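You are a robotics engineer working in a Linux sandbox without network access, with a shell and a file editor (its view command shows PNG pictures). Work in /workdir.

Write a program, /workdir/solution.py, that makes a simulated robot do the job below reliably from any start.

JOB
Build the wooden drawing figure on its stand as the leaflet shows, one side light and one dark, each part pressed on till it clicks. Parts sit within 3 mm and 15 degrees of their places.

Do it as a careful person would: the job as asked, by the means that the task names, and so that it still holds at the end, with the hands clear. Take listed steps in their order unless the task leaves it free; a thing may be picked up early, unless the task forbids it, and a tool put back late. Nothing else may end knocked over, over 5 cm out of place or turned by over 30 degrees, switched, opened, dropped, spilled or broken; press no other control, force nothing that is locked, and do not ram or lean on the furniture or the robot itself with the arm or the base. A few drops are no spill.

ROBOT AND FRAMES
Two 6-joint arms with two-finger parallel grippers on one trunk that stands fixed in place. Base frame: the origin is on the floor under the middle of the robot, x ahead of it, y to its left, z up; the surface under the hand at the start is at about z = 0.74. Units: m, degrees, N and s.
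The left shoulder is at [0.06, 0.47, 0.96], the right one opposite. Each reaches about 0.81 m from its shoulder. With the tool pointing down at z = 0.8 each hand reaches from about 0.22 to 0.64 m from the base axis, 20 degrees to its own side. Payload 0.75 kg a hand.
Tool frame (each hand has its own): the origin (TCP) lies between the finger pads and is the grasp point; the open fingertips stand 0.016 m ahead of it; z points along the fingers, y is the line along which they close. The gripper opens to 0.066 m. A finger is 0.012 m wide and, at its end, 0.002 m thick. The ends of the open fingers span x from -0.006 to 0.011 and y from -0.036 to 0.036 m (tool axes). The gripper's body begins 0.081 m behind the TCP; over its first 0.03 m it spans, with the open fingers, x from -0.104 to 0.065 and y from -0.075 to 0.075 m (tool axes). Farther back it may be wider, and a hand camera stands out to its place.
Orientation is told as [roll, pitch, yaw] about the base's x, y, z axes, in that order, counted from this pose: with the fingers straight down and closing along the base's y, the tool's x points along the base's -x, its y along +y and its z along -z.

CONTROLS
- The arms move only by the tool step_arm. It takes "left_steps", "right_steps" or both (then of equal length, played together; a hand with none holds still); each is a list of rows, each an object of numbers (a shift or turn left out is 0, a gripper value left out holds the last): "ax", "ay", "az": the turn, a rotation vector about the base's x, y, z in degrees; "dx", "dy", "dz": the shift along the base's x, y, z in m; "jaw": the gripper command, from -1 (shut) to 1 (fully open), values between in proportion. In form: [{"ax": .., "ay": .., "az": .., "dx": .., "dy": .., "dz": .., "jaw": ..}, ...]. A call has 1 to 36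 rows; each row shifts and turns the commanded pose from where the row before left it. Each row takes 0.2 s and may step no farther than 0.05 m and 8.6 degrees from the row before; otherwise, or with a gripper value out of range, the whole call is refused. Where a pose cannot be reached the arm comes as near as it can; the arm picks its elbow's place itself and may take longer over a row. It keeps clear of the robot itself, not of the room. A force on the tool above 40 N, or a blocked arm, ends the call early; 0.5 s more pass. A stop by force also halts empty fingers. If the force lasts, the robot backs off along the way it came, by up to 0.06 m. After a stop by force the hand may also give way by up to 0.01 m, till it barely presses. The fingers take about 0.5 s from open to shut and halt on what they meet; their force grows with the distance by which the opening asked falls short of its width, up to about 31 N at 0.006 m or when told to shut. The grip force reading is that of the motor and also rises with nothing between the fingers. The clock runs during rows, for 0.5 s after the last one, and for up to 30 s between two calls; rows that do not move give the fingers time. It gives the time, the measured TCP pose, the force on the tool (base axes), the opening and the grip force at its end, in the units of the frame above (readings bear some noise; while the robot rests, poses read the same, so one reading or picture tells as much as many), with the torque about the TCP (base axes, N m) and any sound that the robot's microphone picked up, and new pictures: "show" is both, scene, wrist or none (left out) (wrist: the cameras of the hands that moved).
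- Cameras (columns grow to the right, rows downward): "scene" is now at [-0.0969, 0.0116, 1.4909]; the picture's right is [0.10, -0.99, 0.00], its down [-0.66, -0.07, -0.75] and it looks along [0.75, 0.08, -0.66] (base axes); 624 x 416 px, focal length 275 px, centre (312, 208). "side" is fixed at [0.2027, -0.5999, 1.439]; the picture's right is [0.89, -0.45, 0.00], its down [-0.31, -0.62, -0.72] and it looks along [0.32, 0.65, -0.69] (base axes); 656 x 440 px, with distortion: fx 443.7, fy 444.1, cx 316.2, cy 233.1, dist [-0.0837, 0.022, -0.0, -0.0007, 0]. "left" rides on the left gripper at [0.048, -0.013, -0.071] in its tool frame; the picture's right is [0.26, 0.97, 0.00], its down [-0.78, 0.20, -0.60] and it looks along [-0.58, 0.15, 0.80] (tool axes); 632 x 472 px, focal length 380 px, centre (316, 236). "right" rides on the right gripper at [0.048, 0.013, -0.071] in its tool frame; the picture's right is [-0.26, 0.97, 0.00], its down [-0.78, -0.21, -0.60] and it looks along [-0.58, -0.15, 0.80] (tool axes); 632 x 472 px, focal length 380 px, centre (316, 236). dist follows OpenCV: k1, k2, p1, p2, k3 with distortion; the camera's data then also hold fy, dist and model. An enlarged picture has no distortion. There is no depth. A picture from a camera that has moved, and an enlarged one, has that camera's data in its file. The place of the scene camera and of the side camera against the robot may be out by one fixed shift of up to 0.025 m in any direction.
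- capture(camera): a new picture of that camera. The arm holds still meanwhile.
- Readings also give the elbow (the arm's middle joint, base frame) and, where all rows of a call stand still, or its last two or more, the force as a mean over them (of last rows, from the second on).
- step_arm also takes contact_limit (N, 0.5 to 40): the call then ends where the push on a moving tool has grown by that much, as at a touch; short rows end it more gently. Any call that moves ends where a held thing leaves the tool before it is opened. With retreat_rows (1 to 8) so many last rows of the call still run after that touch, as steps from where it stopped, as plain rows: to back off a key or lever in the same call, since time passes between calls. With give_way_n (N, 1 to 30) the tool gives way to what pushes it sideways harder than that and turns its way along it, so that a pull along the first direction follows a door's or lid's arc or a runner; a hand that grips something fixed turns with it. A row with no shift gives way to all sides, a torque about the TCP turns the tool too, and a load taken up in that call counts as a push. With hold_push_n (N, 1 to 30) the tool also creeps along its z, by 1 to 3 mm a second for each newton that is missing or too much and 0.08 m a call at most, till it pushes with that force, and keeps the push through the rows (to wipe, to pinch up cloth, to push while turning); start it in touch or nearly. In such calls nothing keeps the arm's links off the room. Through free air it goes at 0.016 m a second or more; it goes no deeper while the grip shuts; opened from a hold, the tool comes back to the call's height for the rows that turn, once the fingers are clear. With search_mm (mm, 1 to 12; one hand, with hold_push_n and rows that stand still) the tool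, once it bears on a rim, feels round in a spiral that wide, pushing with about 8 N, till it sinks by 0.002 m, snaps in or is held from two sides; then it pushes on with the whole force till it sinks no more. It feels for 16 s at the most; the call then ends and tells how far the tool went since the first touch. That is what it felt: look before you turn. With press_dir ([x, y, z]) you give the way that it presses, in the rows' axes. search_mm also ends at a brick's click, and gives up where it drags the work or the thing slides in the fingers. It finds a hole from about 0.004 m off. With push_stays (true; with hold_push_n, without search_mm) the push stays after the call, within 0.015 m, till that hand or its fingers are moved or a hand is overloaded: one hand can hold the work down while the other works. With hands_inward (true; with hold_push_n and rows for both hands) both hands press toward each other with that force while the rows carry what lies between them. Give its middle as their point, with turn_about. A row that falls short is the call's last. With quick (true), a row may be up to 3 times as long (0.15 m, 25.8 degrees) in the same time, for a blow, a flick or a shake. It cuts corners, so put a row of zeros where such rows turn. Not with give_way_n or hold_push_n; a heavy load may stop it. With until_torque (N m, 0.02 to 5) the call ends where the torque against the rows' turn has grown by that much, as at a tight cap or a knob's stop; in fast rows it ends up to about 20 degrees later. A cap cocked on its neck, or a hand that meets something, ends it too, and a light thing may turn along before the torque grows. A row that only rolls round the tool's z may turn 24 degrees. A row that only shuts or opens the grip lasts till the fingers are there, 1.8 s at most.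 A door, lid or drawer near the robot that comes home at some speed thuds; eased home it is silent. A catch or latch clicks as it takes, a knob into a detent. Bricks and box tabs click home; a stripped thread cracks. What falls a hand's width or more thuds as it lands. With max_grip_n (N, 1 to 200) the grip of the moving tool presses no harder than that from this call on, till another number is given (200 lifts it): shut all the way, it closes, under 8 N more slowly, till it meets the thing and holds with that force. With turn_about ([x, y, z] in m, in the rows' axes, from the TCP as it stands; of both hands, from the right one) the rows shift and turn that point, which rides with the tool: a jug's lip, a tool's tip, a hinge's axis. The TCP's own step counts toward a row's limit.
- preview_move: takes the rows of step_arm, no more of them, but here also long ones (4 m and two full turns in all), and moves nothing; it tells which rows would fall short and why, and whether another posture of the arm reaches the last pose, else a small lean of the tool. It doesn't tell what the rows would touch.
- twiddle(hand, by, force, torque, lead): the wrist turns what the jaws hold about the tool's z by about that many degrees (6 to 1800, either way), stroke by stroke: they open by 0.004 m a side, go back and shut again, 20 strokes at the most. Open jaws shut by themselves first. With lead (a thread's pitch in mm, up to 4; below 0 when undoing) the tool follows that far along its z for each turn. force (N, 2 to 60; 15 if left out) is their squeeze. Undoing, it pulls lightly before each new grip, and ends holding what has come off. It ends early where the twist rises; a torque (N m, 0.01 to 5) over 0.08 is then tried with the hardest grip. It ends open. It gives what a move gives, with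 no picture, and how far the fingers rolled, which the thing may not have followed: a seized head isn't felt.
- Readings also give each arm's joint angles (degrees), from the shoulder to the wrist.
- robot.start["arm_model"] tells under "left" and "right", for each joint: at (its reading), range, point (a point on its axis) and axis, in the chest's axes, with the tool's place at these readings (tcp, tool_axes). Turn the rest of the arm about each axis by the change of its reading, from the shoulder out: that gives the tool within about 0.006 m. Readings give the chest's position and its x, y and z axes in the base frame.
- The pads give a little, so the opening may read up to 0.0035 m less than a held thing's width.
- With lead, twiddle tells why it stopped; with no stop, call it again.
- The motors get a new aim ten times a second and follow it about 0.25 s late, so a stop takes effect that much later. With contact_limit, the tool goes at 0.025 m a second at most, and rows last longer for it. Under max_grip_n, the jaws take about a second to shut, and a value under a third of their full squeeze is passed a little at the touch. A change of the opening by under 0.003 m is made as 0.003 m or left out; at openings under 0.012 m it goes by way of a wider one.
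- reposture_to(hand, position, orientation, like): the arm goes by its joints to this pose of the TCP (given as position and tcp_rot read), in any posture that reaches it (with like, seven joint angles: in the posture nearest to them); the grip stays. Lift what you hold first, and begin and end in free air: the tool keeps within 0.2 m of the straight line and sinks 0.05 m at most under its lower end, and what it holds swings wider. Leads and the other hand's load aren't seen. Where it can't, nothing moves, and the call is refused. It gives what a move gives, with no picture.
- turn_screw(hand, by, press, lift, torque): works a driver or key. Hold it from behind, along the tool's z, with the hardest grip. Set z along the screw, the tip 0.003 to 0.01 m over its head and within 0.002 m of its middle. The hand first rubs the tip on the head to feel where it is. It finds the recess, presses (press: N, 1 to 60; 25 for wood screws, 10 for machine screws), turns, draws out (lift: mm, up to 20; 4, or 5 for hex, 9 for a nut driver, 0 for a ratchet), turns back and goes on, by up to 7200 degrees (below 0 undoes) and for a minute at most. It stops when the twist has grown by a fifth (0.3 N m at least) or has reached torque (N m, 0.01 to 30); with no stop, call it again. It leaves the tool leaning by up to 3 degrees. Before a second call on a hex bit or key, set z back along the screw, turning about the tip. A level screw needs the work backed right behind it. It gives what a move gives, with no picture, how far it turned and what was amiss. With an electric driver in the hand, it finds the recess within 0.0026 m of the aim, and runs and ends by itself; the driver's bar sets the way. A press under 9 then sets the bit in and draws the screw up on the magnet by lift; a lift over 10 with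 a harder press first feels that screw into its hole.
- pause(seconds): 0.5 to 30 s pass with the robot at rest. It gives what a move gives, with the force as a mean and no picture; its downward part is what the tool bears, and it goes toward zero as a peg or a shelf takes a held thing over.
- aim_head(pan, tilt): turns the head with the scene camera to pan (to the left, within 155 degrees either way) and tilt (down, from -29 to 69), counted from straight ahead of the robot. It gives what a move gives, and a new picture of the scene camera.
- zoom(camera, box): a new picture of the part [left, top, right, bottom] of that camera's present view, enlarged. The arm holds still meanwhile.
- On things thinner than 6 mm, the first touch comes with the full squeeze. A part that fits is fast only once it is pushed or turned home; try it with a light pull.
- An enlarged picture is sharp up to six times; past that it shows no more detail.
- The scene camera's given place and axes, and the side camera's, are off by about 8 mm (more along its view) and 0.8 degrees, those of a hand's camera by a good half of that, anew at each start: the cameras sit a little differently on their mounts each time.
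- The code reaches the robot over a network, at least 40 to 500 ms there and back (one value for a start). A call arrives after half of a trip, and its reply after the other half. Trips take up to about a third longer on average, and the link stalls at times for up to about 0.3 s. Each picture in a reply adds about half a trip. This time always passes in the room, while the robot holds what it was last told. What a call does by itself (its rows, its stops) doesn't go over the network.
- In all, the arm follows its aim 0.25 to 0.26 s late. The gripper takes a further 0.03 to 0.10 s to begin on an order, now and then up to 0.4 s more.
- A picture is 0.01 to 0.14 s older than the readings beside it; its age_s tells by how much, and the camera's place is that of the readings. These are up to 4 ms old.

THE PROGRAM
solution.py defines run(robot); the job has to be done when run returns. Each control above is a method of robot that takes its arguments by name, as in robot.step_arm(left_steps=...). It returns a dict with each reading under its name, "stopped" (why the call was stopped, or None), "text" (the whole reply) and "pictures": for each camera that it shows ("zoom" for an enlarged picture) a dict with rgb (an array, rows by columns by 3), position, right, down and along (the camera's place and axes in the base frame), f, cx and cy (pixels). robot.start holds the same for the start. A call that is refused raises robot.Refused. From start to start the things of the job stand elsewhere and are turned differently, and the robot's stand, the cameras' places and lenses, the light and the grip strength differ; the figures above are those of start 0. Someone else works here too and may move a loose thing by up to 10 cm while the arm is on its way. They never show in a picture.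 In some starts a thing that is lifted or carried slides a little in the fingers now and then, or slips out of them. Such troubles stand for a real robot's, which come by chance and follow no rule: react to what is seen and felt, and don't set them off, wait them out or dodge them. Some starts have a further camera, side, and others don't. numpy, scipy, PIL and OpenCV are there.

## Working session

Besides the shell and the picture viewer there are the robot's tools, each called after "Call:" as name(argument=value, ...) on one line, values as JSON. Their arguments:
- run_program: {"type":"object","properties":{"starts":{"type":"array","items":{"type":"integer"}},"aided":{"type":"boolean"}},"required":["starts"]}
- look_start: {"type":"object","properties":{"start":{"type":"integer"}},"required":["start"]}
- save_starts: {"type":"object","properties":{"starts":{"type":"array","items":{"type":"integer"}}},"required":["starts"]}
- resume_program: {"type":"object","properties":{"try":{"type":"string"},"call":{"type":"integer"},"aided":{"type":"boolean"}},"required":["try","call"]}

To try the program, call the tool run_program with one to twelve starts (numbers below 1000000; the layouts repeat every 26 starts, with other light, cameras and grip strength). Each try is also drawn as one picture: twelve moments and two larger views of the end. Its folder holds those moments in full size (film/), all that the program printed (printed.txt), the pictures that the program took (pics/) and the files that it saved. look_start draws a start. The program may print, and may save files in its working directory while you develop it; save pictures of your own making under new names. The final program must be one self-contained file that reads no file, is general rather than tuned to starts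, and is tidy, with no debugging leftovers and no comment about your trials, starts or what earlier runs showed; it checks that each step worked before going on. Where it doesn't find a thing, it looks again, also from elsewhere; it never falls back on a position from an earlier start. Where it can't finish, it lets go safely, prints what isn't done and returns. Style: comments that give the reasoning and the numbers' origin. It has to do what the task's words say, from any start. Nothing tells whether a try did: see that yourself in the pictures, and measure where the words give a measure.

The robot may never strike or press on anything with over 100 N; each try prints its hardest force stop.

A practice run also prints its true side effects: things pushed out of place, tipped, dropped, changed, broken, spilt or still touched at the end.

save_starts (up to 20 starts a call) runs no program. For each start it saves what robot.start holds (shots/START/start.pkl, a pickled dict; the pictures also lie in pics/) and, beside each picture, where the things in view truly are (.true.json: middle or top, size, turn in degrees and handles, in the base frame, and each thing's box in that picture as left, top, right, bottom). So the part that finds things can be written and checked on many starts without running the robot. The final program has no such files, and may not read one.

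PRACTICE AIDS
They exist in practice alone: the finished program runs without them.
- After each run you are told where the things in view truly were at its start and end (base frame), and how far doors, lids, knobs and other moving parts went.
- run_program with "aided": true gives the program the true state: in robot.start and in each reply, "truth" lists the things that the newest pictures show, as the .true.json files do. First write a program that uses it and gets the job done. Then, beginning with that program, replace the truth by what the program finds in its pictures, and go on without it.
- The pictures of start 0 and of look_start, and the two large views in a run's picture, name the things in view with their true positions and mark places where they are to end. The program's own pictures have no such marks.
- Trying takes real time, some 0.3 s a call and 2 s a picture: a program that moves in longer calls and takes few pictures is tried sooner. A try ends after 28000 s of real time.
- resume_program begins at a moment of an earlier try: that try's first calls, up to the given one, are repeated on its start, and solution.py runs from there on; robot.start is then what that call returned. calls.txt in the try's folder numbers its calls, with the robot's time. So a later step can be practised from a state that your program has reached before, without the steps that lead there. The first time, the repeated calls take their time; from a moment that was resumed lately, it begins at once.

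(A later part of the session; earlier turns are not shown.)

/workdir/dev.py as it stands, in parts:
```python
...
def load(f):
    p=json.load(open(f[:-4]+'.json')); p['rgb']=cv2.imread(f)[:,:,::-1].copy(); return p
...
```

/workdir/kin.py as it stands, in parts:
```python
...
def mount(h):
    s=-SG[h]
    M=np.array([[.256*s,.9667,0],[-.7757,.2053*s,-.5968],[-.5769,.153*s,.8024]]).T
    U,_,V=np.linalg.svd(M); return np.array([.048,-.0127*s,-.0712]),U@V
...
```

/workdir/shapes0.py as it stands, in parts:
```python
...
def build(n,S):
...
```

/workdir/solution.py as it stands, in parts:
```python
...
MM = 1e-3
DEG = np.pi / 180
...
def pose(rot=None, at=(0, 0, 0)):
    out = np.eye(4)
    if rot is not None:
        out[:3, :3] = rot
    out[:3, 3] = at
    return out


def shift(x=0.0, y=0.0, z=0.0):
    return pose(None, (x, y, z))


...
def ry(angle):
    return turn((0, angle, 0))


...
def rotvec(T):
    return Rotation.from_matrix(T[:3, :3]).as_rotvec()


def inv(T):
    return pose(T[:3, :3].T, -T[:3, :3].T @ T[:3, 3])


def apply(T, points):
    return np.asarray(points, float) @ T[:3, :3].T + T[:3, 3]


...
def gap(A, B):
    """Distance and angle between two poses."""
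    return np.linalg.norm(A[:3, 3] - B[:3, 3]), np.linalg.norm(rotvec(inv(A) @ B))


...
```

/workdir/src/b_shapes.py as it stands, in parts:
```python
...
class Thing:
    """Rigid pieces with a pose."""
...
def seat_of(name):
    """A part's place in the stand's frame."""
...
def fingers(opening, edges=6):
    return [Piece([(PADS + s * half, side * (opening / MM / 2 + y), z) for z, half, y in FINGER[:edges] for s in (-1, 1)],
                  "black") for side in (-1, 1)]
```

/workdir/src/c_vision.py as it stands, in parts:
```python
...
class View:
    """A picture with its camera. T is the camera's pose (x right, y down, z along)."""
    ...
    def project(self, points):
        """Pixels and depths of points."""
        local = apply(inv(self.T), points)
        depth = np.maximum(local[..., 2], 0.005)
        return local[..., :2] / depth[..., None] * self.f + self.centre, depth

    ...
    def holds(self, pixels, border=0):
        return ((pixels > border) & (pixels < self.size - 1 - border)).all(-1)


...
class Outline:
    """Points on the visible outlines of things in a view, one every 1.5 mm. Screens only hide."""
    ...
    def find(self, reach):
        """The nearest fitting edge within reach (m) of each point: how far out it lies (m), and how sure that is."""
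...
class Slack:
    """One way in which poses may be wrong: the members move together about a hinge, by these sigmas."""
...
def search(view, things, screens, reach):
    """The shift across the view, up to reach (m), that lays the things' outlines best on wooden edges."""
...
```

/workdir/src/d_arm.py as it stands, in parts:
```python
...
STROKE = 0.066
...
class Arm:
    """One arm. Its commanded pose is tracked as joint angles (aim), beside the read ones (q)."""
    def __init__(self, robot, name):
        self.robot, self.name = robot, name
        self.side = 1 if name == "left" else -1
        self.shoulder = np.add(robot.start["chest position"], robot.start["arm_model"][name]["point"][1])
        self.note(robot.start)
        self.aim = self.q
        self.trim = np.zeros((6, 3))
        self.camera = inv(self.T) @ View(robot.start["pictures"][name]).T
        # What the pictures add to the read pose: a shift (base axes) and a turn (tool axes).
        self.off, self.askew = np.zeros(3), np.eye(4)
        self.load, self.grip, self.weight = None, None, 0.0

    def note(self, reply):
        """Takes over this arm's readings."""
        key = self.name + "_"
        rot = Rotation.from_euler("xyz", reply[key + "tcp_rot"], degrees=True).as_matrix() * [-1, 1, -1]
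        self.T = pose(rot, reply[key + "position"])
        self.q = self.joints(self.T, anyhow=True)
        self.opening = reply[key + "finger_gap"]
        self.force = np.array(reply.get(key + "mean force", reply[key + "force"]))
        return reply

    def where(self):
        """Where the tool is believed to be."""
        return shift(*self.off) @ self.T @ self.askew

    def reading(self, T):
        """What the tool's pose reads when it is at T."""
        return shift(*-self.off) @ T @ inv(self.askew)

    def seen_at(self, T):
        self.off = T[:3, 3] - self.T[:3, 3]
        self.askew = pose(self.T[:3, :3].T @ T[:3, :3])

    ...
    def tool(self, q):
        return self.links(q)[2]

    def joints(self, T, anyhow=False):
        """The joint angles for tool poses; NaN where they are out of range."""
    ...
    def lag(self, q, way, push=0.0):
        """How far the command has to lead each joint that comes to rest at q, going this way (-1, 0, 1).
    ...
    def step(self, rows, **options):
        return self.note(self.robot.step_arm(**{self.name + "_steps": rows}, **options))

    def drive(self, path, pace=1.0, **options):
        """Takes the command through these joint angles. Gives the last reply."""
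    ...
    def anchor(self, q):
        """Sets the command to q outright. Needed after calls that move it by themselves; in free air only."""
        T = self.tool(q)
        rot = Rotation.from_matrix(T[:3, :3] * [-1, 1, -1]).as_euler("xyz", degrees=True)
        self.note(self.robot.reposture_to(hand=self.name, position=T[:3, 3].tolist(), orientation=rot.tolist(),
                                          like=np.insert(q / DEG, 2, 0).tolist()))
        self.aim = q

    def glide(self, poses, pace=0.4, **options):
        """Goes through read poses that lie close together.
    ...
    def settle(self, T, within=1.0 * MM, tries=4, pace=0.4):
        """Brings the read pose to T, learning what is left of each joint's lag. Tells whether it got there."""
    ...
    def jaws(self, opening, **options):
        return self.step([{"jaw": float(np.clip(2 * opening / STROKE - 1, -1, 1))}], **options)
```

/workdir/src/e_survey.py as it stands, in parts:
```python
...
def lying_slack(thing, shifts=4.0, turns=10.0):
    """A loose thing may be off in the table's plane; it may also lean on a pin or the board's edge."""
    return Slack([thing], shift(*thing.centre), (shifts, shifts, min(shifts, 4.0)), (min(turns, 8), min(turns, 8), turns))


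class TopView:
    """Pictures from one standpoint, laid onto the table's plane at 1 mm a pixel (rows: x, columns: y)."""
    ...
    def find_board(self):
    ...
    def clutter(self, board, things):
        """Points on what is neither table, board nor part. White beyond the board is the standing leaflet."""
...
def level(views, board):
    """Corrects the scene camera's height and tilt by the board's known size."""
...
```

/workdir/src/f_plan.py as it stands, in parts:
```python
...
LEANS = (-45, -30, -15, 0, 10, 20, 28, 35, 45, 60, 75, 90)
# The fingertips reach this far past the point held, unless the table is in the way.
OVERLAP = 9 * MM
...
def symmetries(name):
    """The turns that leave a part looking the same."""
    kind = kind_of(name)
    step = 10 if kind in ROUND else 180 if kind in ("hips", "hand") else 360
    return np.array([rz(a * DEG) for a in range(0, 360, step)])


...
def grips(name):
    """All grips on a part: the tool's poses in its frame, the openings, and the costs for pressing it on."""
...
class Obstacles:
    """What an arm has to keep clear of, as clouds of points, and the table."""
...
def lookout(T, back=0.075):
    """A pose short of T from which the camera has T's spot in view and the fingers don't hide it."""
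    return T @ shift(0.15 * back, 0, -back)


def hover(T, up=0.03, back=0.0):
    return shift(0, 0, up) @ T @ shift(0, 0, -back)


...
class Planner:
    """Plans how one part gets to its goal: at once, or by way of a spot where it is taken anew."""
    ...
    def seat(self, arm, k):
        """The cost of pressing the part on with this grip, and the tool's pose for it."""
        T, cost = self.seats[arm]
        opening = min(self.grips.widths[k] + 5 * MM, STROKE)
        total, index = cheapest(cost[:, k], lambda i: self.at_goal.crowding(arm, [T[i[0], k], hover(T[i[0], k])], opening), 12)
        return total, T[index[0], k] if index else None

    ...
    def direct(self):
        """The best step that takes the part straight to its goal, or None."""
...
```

```bash
cd /workdir && cat > src/g_cell.py <<'E'
# ---------------------------------------------------------------------------
# Seeing and moving among the things
# ---------------------------------------------------------------------------

class Setback(Exception):
    """A step didn't work; the message says what was seen or felt."""


def log(*words):
    pass


class Cell:
    """The robot and what it knows of the table.

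    Things are kept in one frame, that of the scene camera's survey. Each hand picture tells anew where
    that hand is in it, so that the arms' own errors drop out.
    """

    def __init__(self, robot):
        self.robot = robot
        self.arms = [Arm(robot, "left"), Arm(robot, "right")]
        self.things, self.built, self.strays = {}, [], []
        self.board, self.clutter = None, np.zeros((0, 3))
        self.scene, self.scene_fix = None, np.eye(4)
        self.spent = collections.Counter()

    @property
    def figure(self):
        return [self.things[name] for name in ["stand"] + self.built if name in self.things]

    @property
    def loose(self):
        return [thing for thing in self.things.values() if thing not in self.figure]

    def obstacles(self, *but):
        return Obstacles(self.board, [thing for thing in self.figure + self.loose + self.strays if thing not in but], self.clutter)

    def home(self, arm):
        """A pose that leaves the whole table in the scene camera's view and the other arm free."""
        return shift(*arm.shoulder + (0.17, 0.04 * arm.side, 0.1)) @ ry(np.pi)

    def travel(self, arm, T, pace=1.0):
        """Takes a hand to T through free air, after the other one has gone home."""
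        for other in self.arms:
            if other is not arm:
                self.park(other)
        self.go(arm, T, pace)

    def park(self, arm):
        if gap(arm.where(), self.home(arm))[0] > 0.05:
            self.go(arm, self.home(arm))

    def go(self, arm, T, pace=1.0):
        route = self.obstacles().route(arm, arm.joints(T, anyhow=True))
        if route is None:
            raise Setback(f"the {arm.name} arm has no clear way")
        path, before = [], arm.q
        for q in route:
            q = arm.joints(arm.reading(arm.tool(q)), anyhow=True)
            # A row at rest keeps the trailing arm from cutting the corner.
            path += [q + arm.lag(q, np.sign(q - before))] * 2
            before = q
        self.checked(arm.drive(path, pace))

    def checked(self, reply):
        if reply["stopped"]:
            raise Setback(f"a move was stopped: {reply['stopped']}")

    def calibrate(self, arm, picture):
        """Finds where a hand's camera sits from the fingertips in its picture. Tells whether these showed."""
        view = View(picture)
        view.T = arm.mount.copy()
        tips = Thing("fingertips", np.eye(4), fingers(round(arm.opening, 4), 4))
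        fit([view], [tips], [Slack([view], view.T, (3, 3, 5), 0.3)], (9, 7, 5, 4, 3, 2, 1, 0.7))
        log("calibrated", arm.name, tips.score, (view.T[:3, 3] - arm.mount[:3, 3]) / MM)
        if tips.score > 0.35:
            arm.camera = view.T
        return tips.score > 0.35

    def scene_view(self, box):
        view = View(self.robot.zoom(camera="scene", box=[float(edge) for edge in box])["pictures"]["zoom"])
        view.T = self.scene_fix @ view.T
        return view

    def scene_zoom(self, point, times=6):
        """An enlarged scene picture around a point."""
        size = self.scene.size / times
        corner = np.clip(self.scene.project(apply(inv(self.scene_fix), point))[0] - size / 2, 0, self.scene.size - size)
        return self.scene_view([*corner, *corner + size])

    def scene_tiles(self):
        """Enlarged scene pictures that cover the table, at about 1.5 pixels a millimetre."""
        size, views = self.scene.size / 5.2, []
        x, y = np.meshgrid(*(np.linspace(low, high, 30) for low, high in AREA + [[0.02, -0.02], [0.04, -0.04]]))
        pixels = self.scene.project(np.column_stack([x.ravel(), y.ravel(), np.full(x.size, FLOOR)]))[0]

        def corners(values, span, limit):
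            low, high = max(values.min(), 0), min(values.max(), limit)
            return np.clip(np.linspace(low, high - span, int(np.ceil((high - low) / span / 0.97))), 0, limit - span)

        for top in corners(pixels[:, 1], size[1], self.scene.size[1]):
            band = pixels[(pixels[:, 1] >= top) & (pixels[:, 1] <= top + size[1])]
            views += [self.scene_view([left, top, left + size[0], top + size[1]])
                      for left in corners(band[:, 0], size[0], self.scene.size[0])]
        return views

    def begin(self):
        """Measures the cameras, finds board and parts, and brings the survey's frame onto the arms'."""
        firsts = [(arm, arm.T, self.robot.start["pictures"][arm.name]) for arm in self.arms]
        for arm, T, picture in firsts:
            self.calibrate(arm, picture)
            arm.anchor(arm.joints(self.home(arm)))
        self.scene = View(self.robot.aim_head(pan=0, tilt=50)["pictures"]["scene"])
        views = self.scene_tiles()
        self.board = TopView(views).find_board()
        if self.board is None:
            raise Setback("the kit's board is not in sight")
        before = views[0].T
        level(views, self.board)
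        self.scene_fix = views[0].T @ inv(before)
        self.take_stock(TopView(views))
        offsets = []
        for arm, T, picture in firsts:
            if len(self.look(arm, 0.06, picture, 20)[1]) > 2:
                offsets.append(arm.off * (1, 1, 0))
            log("registered", arm.name, arm.off / MM, rotvec(arm.askew) / DEG)
            arm.note_pose(arm.tool(arm.aim))
        if offsets:
            back = shift(*-np.mean(offsets, axis=0))
            for thing in [self.board, *self.things.values(), *self.strays]:
                thing.T = back @ thing.T
            self.clutter, self.scene_fix = apply(back, self.clutter), back @ self.scene_fix
            for arm in self.arms:
                arm.off = apply(back, arm.off)

    def take_stock(self, top):
        """Keeps the loose things that are still where they were, and seeks the others."""
        known = self.figure if self.built else []
        found = top.find([name for name in SHAPES if name not in [thing.name for thing in known]], self.board, known)
        self.things = {**{thing.name: thing for thing in known}, **found}
        self.clutter = top.clutter(self.board, self.things.values())
        log("stock", {n: round(t.merit, 2) for n, t in found.items()})

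    def survey(self):
        for arm in self.arms:
            self.park(arm)
        self.take_stock(TopView(self.scene_tiles()))

    def hand_view(self, arm, picture=None):
        """A picture from a hand, and that hand as a thing, both where the hand is believed to be."""
        view = View(picture or self.robot.capture(camera=arm.name)["pictures"][arm.name])
        arm.note_pose(view.T @ inv(arm.mount))
        hand = Thing("hand", arm.where(), fingers(round(arm.opening, 3)))
        view.T = hand.T @ arm.camera
        return view, hand

    def look(self, arm, reach, picture=None, slack=5.0):
        """Finds a hand's place, and that of the things near it, from its picture.

        Gives the top view's makings (view and hand) and the things that showed where they were expected.
        """
        view, hand = self.hand_view(arm, picture)
        screens = [hand] + ([Thing(arm.load.name, hand.T @ arm.grip)] if arm.load else [])
        things = [thing for thing in self.things.values() if view.holds(view.project(thing.centre)[0], -20)
                  and 0.03 < view.project(thing.centre)[1] < view.T[2, 3] - TABLE + 0.25]
        before = [thing.T for thing in things]
        if reach:
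            change = shift(*-search(view, things, [], reach))
            for member in [view, *screens]:
                member.T = change @ member.T
        figure = [thing for thing in things if thing in self.figure]
        slacks = [Slack([view, *screens], hand.T, slack, 2.0)] + [lying_slack(t, 2.5, 5) for t in things if t not in figure]
        if figure:
            slacks.append(Slack(self.figure, self.figure[0].T, (2, 2, 1), (1, 1, 2)))
        fit([view], things + [self.board], slacks, (6, 4, 3, 2, 1.5, 1) if reach else (3, 2, 1.5, 1), screens)
        shown = [thing for thing in things if thing.score > 0.45]
        for thing, T in zip(things, before):
            if thing not in shown and thing not in figure:
                thing.T = T
        if shown:
            arm.seen_at(hand.T)
        log("look", arm.name, view, things + [self.board], screens, arm.off / MM, rotvec(arm.askew) / DEG)
        return (view, hand), shown


E
python3 - <<'E'
s=open('src/d_arm.py').read()
s=s.replace('''        self.camera = inv(self.T) @ View(robot.start["pictures"][name]).T
''','''        # The camera's pose on the tool as it is given, and as it is measured.
        self.mount = self.camera = inv(self.T) @ View(robot.start["pictures"][name]).T
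''')
s=s.replace('''        self.T = pose(rot, reply[key + "position"])
        self.q = self.joints(self.T, anyhow=True)
''','''        self.note_pose(pose(rot, reply[key + "position"]))
''')
s=s.replace('''    def where(self):''','''    def note_pose(self, T):
        self.T, self.q = T, self.joints(T, anyhow=True)

    def where(self):''')
open('src/d_arm.py','w').write(s)
E
cat > src/z_debug.py <<'E'
import pickle, time, sys
np.set_printoptions(precision=2, suppress=True, linewidth=200)
_N = [0]; _T0 = time.time(); _CALLS = [0]; _TRUTH = {}
def _draw(v, things, screens=()):
    im = np.clip(v.rgb[:, :, ::-1], 0, 255).astype(np.uint8).copy()
    o = Outline(v, things, screens)
    if len(o.places):
        d, s = o.find(.0008)
        for p, a, b, sc in zip(o.pixels, d, s, o.scale):
            cv2.circle(im, tuple(np.round(p * 8).astype(int)), 7, (255, 255, 0) if b > .3 and abs(a) < max(.0005, 1 / sc) else (255, 0, 255), -1, cv2.LINE_AA, 3)
    return im
def _short(n): return ''.join(w[:2] for w in n.split()) if 'fore' not in n else n[:2] + 'fa'
def log(*words):
    out = []; words = list(words)
    while words:
        w = words.pop(0)
        if isinstance(w, View):
            things, screens = words.pop(0), words.pop(0); _N[0] += 1
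            im = _draw(w, things, screens); cv2.putText(im, '%d' % _N[0], (5, 30), 0, 1, (0, 255, 255), 2)
            cv2.imwrite('d%03d.jpg' % _N[0], im)
            pickle.dump((_CALLS[0], w.T, [(t.name, t.T) for t in things], [(t.name, t.T) for t in screens]), open('d%03d.pkl' % _N[0], 'wb'))
            out.append('d%03d' % _N[0] + ' ' + ' '.join('%s:%.2f' % (_short(t.name), t.score) for t in things if t.seen > 10))
        elif isinstance(w, (float, np.floating)): out.append('%.2f' % w)
        elif isinstance(w, np.ndarray): out.append('[' + ' '.join('%.1f' % x for x in w.ravel()) + ']')
        else: out.append(str(w))
    print('c%d %ds' % (_CALLS[0], time.time() - _T0), *out, flush=True)
class Spy:
    def __init__(s, robot): s._r = robot; s.start = robot.start; s.Refused = robot.Refused
    def __getattr__(s, n):
        def f(**k):
            r = getattr(s._r, n)(**k); _CALLS[0] += 1
            for t in r.get('truth', []): _TRUTH[t['name']] = t
            extra = [l for l in r['text'].split('\n') if not l.startswith(('time_s', 'left', 'right', 'chest', 'head pan', 'picture'))]
            if n in ('step_arm', 'reposture_to') and (r['stopped'] or extra): log('reply', n, r['stopped'], extra)
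            return r
        return f
E
cat > e6.py <<'E'
def pick(c, step, thing):
    arm, name = step.arm, thing.name
    rel = inv(thing.T) @ step.take
    width = grips(name).widths[step.index]
    c.travel(arm, lookout(step.take))
    c.look(arm, 0.025)
    arm.jaws(min(width + CLEARANCE, STROKE))
    for back in (0.025, 0):
        p = Planner([arm], thing, c.things['stand'].T[None] @ seat_of(name), c.obstacles(thing), c.spent)
        T, cost, _ = p.takes[arm]
        j = np.argmin([gap(X, thing.T @ rel)[1] for X in T[:, step.index]]); goal = T[j, step.index]
        ok = arm.settle(arm.reading(goal @ shift(0, 0, -back)))
        c.look(arm, 0)
        log('settled', ok, 'miss', (inv(goal) @ arm.where())[:3, 3] / MM, rotvec(inv(goal) @ arm.where()) / DEG, 'tips', c.obstacles().tips(arm.where(), arm.opening) / MM, 'cost', cost[j, step.index])
    r = arm.jaws(0); arm.step([{}] * 2)
    log('closed', arm.opening / MM, width / MM, r[arm.name + '_grasp_force'])
    arm.grip = inv(arm.where()) @ thing.T; arm.load = c.things.pop(name)
    arm.glide([hover(arm.T, 0.06)])
    view, hand = c.hand_view(arm)
    part = Thing(name, hand.T @ arm.grip)
    sl = Slack([part], hand.T @ shift(0, 0, 0.008), (3, 3, 3), (5, 10, 5))
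    fit([view], [part], [sl], (5, 4, 3, 2, 1, 1), [hand])
    arm.grip = inv(hand.T) @ part.T
    log('held', view, [part], [hand], sl.used[:3] / MM, sl.used[3:] / DEG, arm.opening / MM)

def joint(c, arm, name, reach=0):
    view, hand = c.hand_view(arm)
    part = Thing(name, hand.T @ arm.grip); fig = c.figure
    if reach:
        ch = shift(*-search(view, fig, [], reach))
        for m in (view, hand, part): m.T = ch @ m.T
    sl = [Slack([view, hand, part], hand.T, 6, 2.5), Slack([part], hand.T @ shift(0, 0, 0.008), (1.5, .7, 1.5), (2, 4, 2))]
    fit([view], fig + [part], sl, (5, 3, 2, 1.5, 1, .7), [hand])
    arm.seen_at(hand.T); arm.grip = inv(hand.T) @ part.T
    rel = inv(c.things['stand'].T @ seat_of(name)) @ part.T
    log('joint', view, fig + [part], [hand], 'rel', rel[:3, 3] / MM, rotvec(rel) / DEG, 'inhand', sl[1].used[:3] / MM, sl[1].used[3:] / DEG, 'off', arm.off / MM, rotvec(arm.askew) / DEG)
    return rel

def tr(c, name):
    t, s = _TRUTH.get(name), _TRUTH.get('weighted figure stand')
    if t: log('truth', (np.array(t['centre']) - s['centre'] + [0, 0, .081]) / MM, t['yaw'], t['tilt'], 'stand', np.array(s['centre']) / MM, s['yaw'], s['tilt'])

def run(robot):
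    c = Cell(Spy(robot)); c.begin()
    for name in ORDER:
        thing = c.things[name]; goal = c.things['stand'].T @ seat_of(name)
        p = Planner(c.arms, thing, goal[None], c.obstacles(thing), c.spent, Obstacles(c.board, c.figure, c.clutter)); step = p.direct()
        log(name, step and (step.cost, step.arm.name, step.index))
        if step is None: continue
        arm = step.arm; seat = p.seat(arm, step.index)[1]
        pick(c, step, thing)
        turns = symmetries(name); goal = min(goal @ turns, key=lambda G: gap(G @ inv(arm.grip), seat)[1])
        c.travel(arm, hover(goal @ inv(arm.grip), 0.04))
        joint(c, arm, name, 0.015)
        for up in (0.02, 0.012, 0.012):
            ok = arm.settle(arm.reading(hover(goal @ inv(arm.grip), up)), 0.7 * MM); joint(c, arm, name); tr(c, name)
        T0 = arm.T
        for d in (0.006, 0.012):
            arm.glide([hover(T0, -d)], 0.2); log('down', (arm.T[:3, 3] - T0[:3, 3]) / MM, arm.force); joint(c, arm, name)
        way = arm.last[0]; q = arm.last[1]
        for f in (4, 8, 12, 16, 20, 25):
            arm.drive([q + arm.lag(q, way, f)], 0.2); log('push', f, (arm.T[:3, 3] - T0[:3, 3]) / MM, rotvec(arm.T @ inv(T0)) / DEG, arm.force, arm.opening / MM)
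        joint(c, arm, name); tr(c, name)
        arm.drive([q + arm.lag(q, 0)], 0.3)
        arm.jaws(arm.opening + 0.008); arm.glide([arm.T @ shift(0, 0, -0.04)]); c.hand_view(arm); tr(c, name)
        break
E
cat > build.sh <<'E'
#!/bin/sh
# build.sh [extra.py]: development build with the debug hooks
cd /workdir; cat src/[a-z]_*.py $1 > solution.py; python3 -c "import ast;ast.parse(open('solution.py').read())"
E
chmod +x build.sh; ./build.sh e6.py
```

```text
(no output)
```

Call:
run_program(starts=[4,1], aided=true)

```text
start 4: the program ran to its end; ended at 85 s after 53 calls; force stops 0; side effects: none; picture: runs/012_start4/film.png
truly, at the start (base frame, m): weighted figure stand middle [0.462, 0.07, 0.83], turned -90.0 degrees; light foot middle [0.348, 0.091, 0.758], turned -30.0 degrees; light shin middle [0.276, 0.313, 0.749], turned 112.0 degrees; light thigh middle [0.461, 0.21, 0.759], turned 131.0 degrees; dark foot middle [0.364, -0.023, 0.758], turned -10.0 degrees; dark shin middle [0.358, -0.073, 0.757], turned 19.0 degrees; dark thigh middle [0.324, -0.189, 0.759], turned 162.0 degrees; hips middle [0.562, 0.096, 0.764], turned 89.0 degrees; chest middle [0.442, -0.283, 0.755], turned 171.0 degrees; head middle [0.527, 0.29, 0.772], turned -90.0 degrees; light upper arm middle [0.587, 0.017, 0.748], turned -50.0 degrees; light forearm middle [0.412, 0.322, 0.755], turned -14.0 degrees; light hand middle [0.349, 0.346, 0.755], turned 24.0 degrees; dark upper arm middle [0.428, -0.046, 0.757], turned -46.0 degrees; dark forearm middle [0.467, -0.099, 0.755], turned -2.0 degrees; dark hand middle [0.61, 0.095, 0.746], turned 132.0 degrees
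truly, at the end (base frame, m): weighted figure stand middle [0.462, 0.07, 0.83], turned -90.0 degrees; light foot middle [0.348, 0.091, 0.758], turned -30.0 degrees; light shin middle [0.426, 0.068, 0.777], turned 136.0 degrees; light thigh middle [0.461, 0.21, 0.759], turned 131.0 degrees; dark foot middle [0.364, -0.023, 0.758], turned -10.0 degrees; dark shin middle [0.358, -0.073, 0.757], turned 19.0 degrees; dark thigh middle [0.324, -0.189, 0.759], turned 162.0 degrees; hips middle [0.562, 0.096, 0.764], turned 89.0 degrees; chest middle [0.442, -0.283, 0.755], turned 171.0 degrees; head middle [0.527, 0.29, 0.772], turned -90.0 degrees; light upper arm middle [0.587, 0.017, 0.748], turned -50.0 degrees; light forearm middle [0.412, 0.322, 0.755], turned -14.0 degrees; light hand middle [0.349, 0.346, 0.755], turned 24.0 degrees; dark upper arm middle [0.428, -0.046, 0.757], turned -46.0 degrees; dark forearm middle [0.467, -0.099, 0.755], turned -2.0 degrees; dark hand middle [0.61, 0.095, 0.746], turned 132.0 degrees
light shin (np.float64(0.013209101871613905), 'left', np.int64(10))
c13 53s look left d003 liha:0.93 lish:0.91 lith:0.83 bo:0.65 [-3.2 -1.1 -0.4] [-1.8 -1.6 -0.6]
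c16 57s look left d004 liha:0.90 lish:0.90 bo:0.57 [-2.8 -0.6 -0.9] [-2.1 -1.1 -0.5]
c16 57s settled True miss [0.6 0.1 -23.6] [-0.2 0.4 0.1] tips 23.45 cost 0.01
c19 60s look left d005 liha:0.83 lish:0.88 bo:0.76 [-1.7 -0.4 -0.6] [-1.5 -2.0 -1.1]
c19 60s settled True miss [1.4 0.9 -0.7] [0.4 -1.0 -0.6] tips 1.43 cost 0.03
c21 62s closed 15.10 15.21 33.00
c23 66s held d006 lish:0.83 [-0.3 1.5 -1.4] [0.1 -0.2 -1.0] 15.10
c25 73s joint d007 st:0.76 lish:0.71 rel [-3.4 0.8 35.9] [1.0 0.2 90.0] inhand [-0.1 -0.0 0.2] [0.1 0.1 -0.0] off [-1.9 4.0 -1.9] [-1.7 -1.8 -0.8]
c29 79s joint d008 st:0.79 lish:0.75 rel [-6.2 -0.6 18.3] [1.4 1.1 90.1] inhand [-0.1 0.0 0.1] [0.0 -0.4 0.0] off [-2.5 8.1 -3.0] [-1.7 0.2 -0.8]
c29 79s truth [0.0 21.0 87.0] 100.00 3 stand [462.0 70.0 830.0] -90.00 0
c33 84s joint d009 st:0.78 lish:0.73 rel [-3.7 0.1 11.7] [0.1 -0.6 90.1] inhand [-0.0 -0.0 0.0] [-0.1 -0.0 0.1] off [-2.7 11.3 -3.3] [-1.7 -0.3 -0.7]
c33 84s truth [1.0 17.0 80.0] 100.00 2 stand [462.0 70.0 830.0] -90.00 0
c38 92s joint d010 st:0.77 lish:0.76 rel [-1.4 -0.9 12.8] [-0.3 -0.4 90.0] inhand [0.0 0.0 -0.1] [0.0 0.1 -0.0] off [-3.1 12.9 -3.4] [-2.0 -0.8 -0.7]
c38 92s truth [0.0 13.0 81.0] 100.00 2 stand [462.0 70.0 830.0] -90.00 0
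c39 93s down [0.8 -0.5 -6.5] [-9.9 5.0 4.9]
c40 95s joint d011 st:0.71 lish:0.72 rel [0.5 0.7 6.0] [0.3 -0.2 89.3] inhand [0.1 -0.0 -0.0] [0.0 0.1 -0.0] off [-2.2 10.9 -3.6] [-1.2 -0.4 -0.5]
c41 96s down [0.7 -0.4 -13.0] [-8.1 3.7 5.2]
c42 98s joint d012 st:0.81 lish:0.73 rel [5.1 0.1 -0.1] [0.9 1.2 89.9] inhand [0.0 0.0 0.0] [-0.0 0.0 0.0] off [-2.5 5.3 -3.1] [-1.6 0.8 -1.0]
c43 99s push 4 [-0.2 0.2 -18.7] [0.5 0.1 -0.2] [-1.9 0.8 4.0] 15.10
c44 101s push 8 [-1.0 0.9 -21.1] [0.8 0.0 -0.3] [-0.9 0.5 7.3] 15.10
c45 103s push 12 [-1.3 0.6 -21.3] [0.8 0.2 -0.2] [-0.5 -0.7 12.3] 15.10
c46 105s push 16 [-1.6 0.3 -24.4] [1.2 0.3 -0.0] [2.8 -2.5 11.0] 15.10
c47 107s push 20 [-2.5 2.6 -33.3] [1.9 0.8 -0.0] [-1.1 -1.4 13.7] 13.30
c48 109s push 25 [-2.4 2.6 -33.5] [2.0 0.7 0.1] [2.9 -2.6 18.1] 13.30
c49 111s joint d013 st:0.81 lish:0.22 rel [1.0 -1.9 -20.1] [3.3 2.1 89.0] inhand [-0.8 0.6 -0.6] [-0.5 0.2 1.4] off [-1.8 4.8 -3.3] [-1.0 1.0 -0.7]
c49 111s truth [-3.0 14.0 59.0] 103.00 5 stand [462.0 70.0 830.0] -90.00 0
c53 119s truth [-36.0 -2.0 28.0] 136.00 88 stand [462.0 70.0 830.0] -90.00 0

start 1: the program ran to its end; ended at 127 s after 58 calls; force stops 0; side effects: none; picture: runs/012_start1/film.png
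truly, at the start (base frame, m): weighted figure stand middle [0.462, 0.02, 0.83], turned -90.0 degrees; light foot middle [0.602, -0.057, 0.749], turned 177.0 degrees; light shin middle [0.313, 0.248, 0.756], turned -180.0 degrees; light thigh middle [0.614, 0.214, 0.75], turned 100.0 degrees; dark foot middle [0.365, -0.057, 0.758], turned 86.0 degrees; dark shin middle [0.404, -0.12, 0.757], turned 61.0 degrees; dark thigh middle [0.477, -0.13, 0.759], turned 100.0 degrees; hips middle [0.416, 0.152, 0.764], turned 145.0 degrees; chest middle [0.311, -0.029, 0.762], turned -87.0 degrees; head middle [0.527, 0.24, 0.772], turned -90.0 degrees; light upper arm middle [0.569, 0.08, 0.757], turned -1.0 degrees; light forearm middle [0.391, 0.291, 0.755], turned -10.0 degrees; light hand middle [0.459, 0.243, 0.755], turned 8.0 degrees; dark upper arm middle [0.406, -0.073, 0.757], turned 96.0 degrees; dark forearm middle [0.468, -0.092, 0.755], turned -66.0 degrees; dark hand middle [0.54, -0.182, 0.755], turned 100.0 degrees
truly, at the end (base frame, m): weighted figure stand middle [0.462, 0.02, 0.83], turned -90.0 degrees; light foot middle [0.602, -0.057, 0.749], turned 177.0 degrees; light shin middle [0.313, 0.248, 0.756], turned -180.0 degrees; light thigh middle [0.614, 0.214, 0.75], turned 100.0 degrees; dark foot middle [0.365, -0.057, 0.758], turned 86.0 degrees; dark shin middle [0.404, -0.12, 0.757], turned 61.0 degrees; dark thigh middle [0.477, -0.13, 0.759], turned 100.0 degrees; hips middle [0.416, 0.152, 0.764], turned 145.0 degrees; chest middle [0.311, -0.029, 0.762], turned -87.0 degrees; head middle [0.527, 0.24, 0.772], turned -90.0 degrees; light upper arm middle [0.569, 0.08, 0.757], turned -1.0 degrees; light forearm middle [0.391, 0.291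, 0.755], turned -10.0 degrees; light hand middle [0.459, 0.243, 0.755], turned 8.0 degrees; dark upper arm middle [0.406, -0.073, 0.757], turned 96.0 degrees; dark forearm middle [0.468, -0.092, 0.755], turned -66.0 degrees; dark hand middle [0.54, -0.182, 0.755], turned 100.0 degrees

c9 33s light foot None
c9 33s dark foot None
c9 33s light shin (np.float64(0.7345033079671589), 'left', np.int64(32))
c11 48s look left d003 lish:0.15 bo:0.00 [10.8 0.4 19.3] [1.0 0.6 2.8]
c17 57s look left d004 lish:0.00 bo:0.00 [10.8 0.4 19.3] [1.0 0.6 2.8]
c17 57s settled False miss [9.0 3.5 -64.3] [-0.4 0.2 -0.7] tips 64.35 cost 0.05
c22 67s look left d005 lish:0.00 bo:0.00 [10.8 0.4 19.3] [1.0 0.6 2.8]
c22 67s settled False miss [17.4 8.1 -61.8] [-0.9 1.1 -0.9] tips 66.13 cost 0.05
c24 68s closed 0.00 15.94 25.20
c26 72s held d006 lish:0.00 [0.0 0.0 0.0] [0.0 0.0 0.0] 0.00
c28 78s joint d007 st:0.09 lish:0.08 rel [9.0 -4.5 100.0] [2.2 2.3 90.0] inhand [0.3 -0.1 0.1] [0.7 1.5 -0.4] off [11.7 0.3 19.4] [0.7 0.6 2.9]
c33 87s joint d008 st:0.07 lish:0.04 rel [7.5 -8.8 80.1] [0.1 1.0 89.9] inhand [-0.1 -0.1 0.0] [1.0 -0.5 -0.5] off [11.5 0.4 19.3] [0.7 0.6 3.0]
c33 87s truth [-149.0 228.0 7.0] -180.00 114 stand [462.0 20.0 830.0] -90.00 0
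c38 96s joint d009 lish:0.02 rel [3.2 -5.2 70.5] [2.6 2.6 91.7] inhand [0.3 0.0 0.0] [-0.4 2.1 0.1] off [12.6 0.6 19.4] [0.4 0.6 3.1]
c38 96s truth [-149.0 228.0 7.0] -180.00 114 stand [462.0 20.0 830.0] -90.00 0
c43 105s joint d010 st:0.06 lish:0.04 rel [5.9 -8.0 72.5] [0.9 0.9 91.0] inhand [-0.1 0.1 -0.0] [-0.5 -0.4 0.0] off [11.8 0.4 19.4] [0.6 0.6 3.3]
c43 105s truth [-149.0 228.0 7.0] -180.00 114 stand [462.0 20.0 830.0] -90.00 0
c44 107s down [-8.6 -8.4 49.7] [8.6 -3.8 -5.0]
c45 109s joint d011 st:0.32 lish:0.10 rel [13.8 -18.0 122.3] [1.3 3.5 90.4] inhand [-0.0 -0.1 0.0] [1.1 1.0 -0.9] off [11.2 0.2 20.8] [0.7 0.2 3.4]
c46 112s down [-7.3 -8.7 51.8] [-0.8 -0.2 3.6]
c47 113s joint d012 st:0.24 lish:0.11 rel [13.4 -16.7 122.9] [1.8 4.2 90.0] inhand [0.0 -0.1 0.0] [0.9 1.2 -0.9] off [11.4 0.2 20.3] [0.7 0.3 3.5]
c48 114s push 4 [-9.0 -7.1 45.3] [1.8 0.2 0.9] [2.0 -0.9 1.8] 0.00
c49 115s push 8 [-11.0 -5.4 36.7] [2.9 0.9 1.0] [1.4 -0.9 3.2] 0.00
c50 116s push 12 [-13.8 -4.6 28.4] [4.0 1.4 0.4] [1.2 -0.7 2.9] 0.00
c51 117s push 16 [-16.3 -2.7 20.7] [4.9 2.3 0.4] [1.3 -0.1 3.3] 0.00
c52 117s push 20 [-18.7 -0.7 12.3] [5.9 3.0 0.6] [1.9 -0.6 4.1] 0.00
c53 118s push 25 [-22.5 1.5 2.5] [7.2 3.7 0.2] [0.5 -0.2 3.3] 0.00
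c54 120s joint d013 st:0.15 lish:0.01 rel [-4.2 -40.5 67.8] [3.4 12.7 88.2] inhand [-0.0 -0.1 0.0] [0.5 -0.3 -0.1] off [10.4 1.6 20.3] [0.8 0.6 3.4]
c54 120s truth [-149.0 228.0 7.0] -180.00 114 stand [462.0 20.0 830.0] -90.00 0
c58 125s truth [-149.0 228.0 7.0] -180.00 114 stand [462.0 20.0 830.0] -90.00 0
```

```bash
cd /workdir; ls; wc -l src/*.py
```

```text
a2.py
a4.py
a5.py
a6.py
ba.pkl
build.sh
dev.py
e1.py
e2.py
e3.py
e4.py
e5.py
e6.py
fingerfit.py
fingerfit2.py
fits.pkl
kin.py
mont.py
pics
plot.py
runs
shapeba.py
shapefit.py
shapes0.py
shots
solution.py
src
st.py
start0
t_survey.py
v
   94 src/a_geo.py
  146 src/b_shapes.py
  271 src/c_vision.py
  187 src/d_arm.py
  233 src/e_survey.py
  319 src/f_plan.py
  186 src/g_cell.py
   36 src/z_debug.py
 1472 total
```

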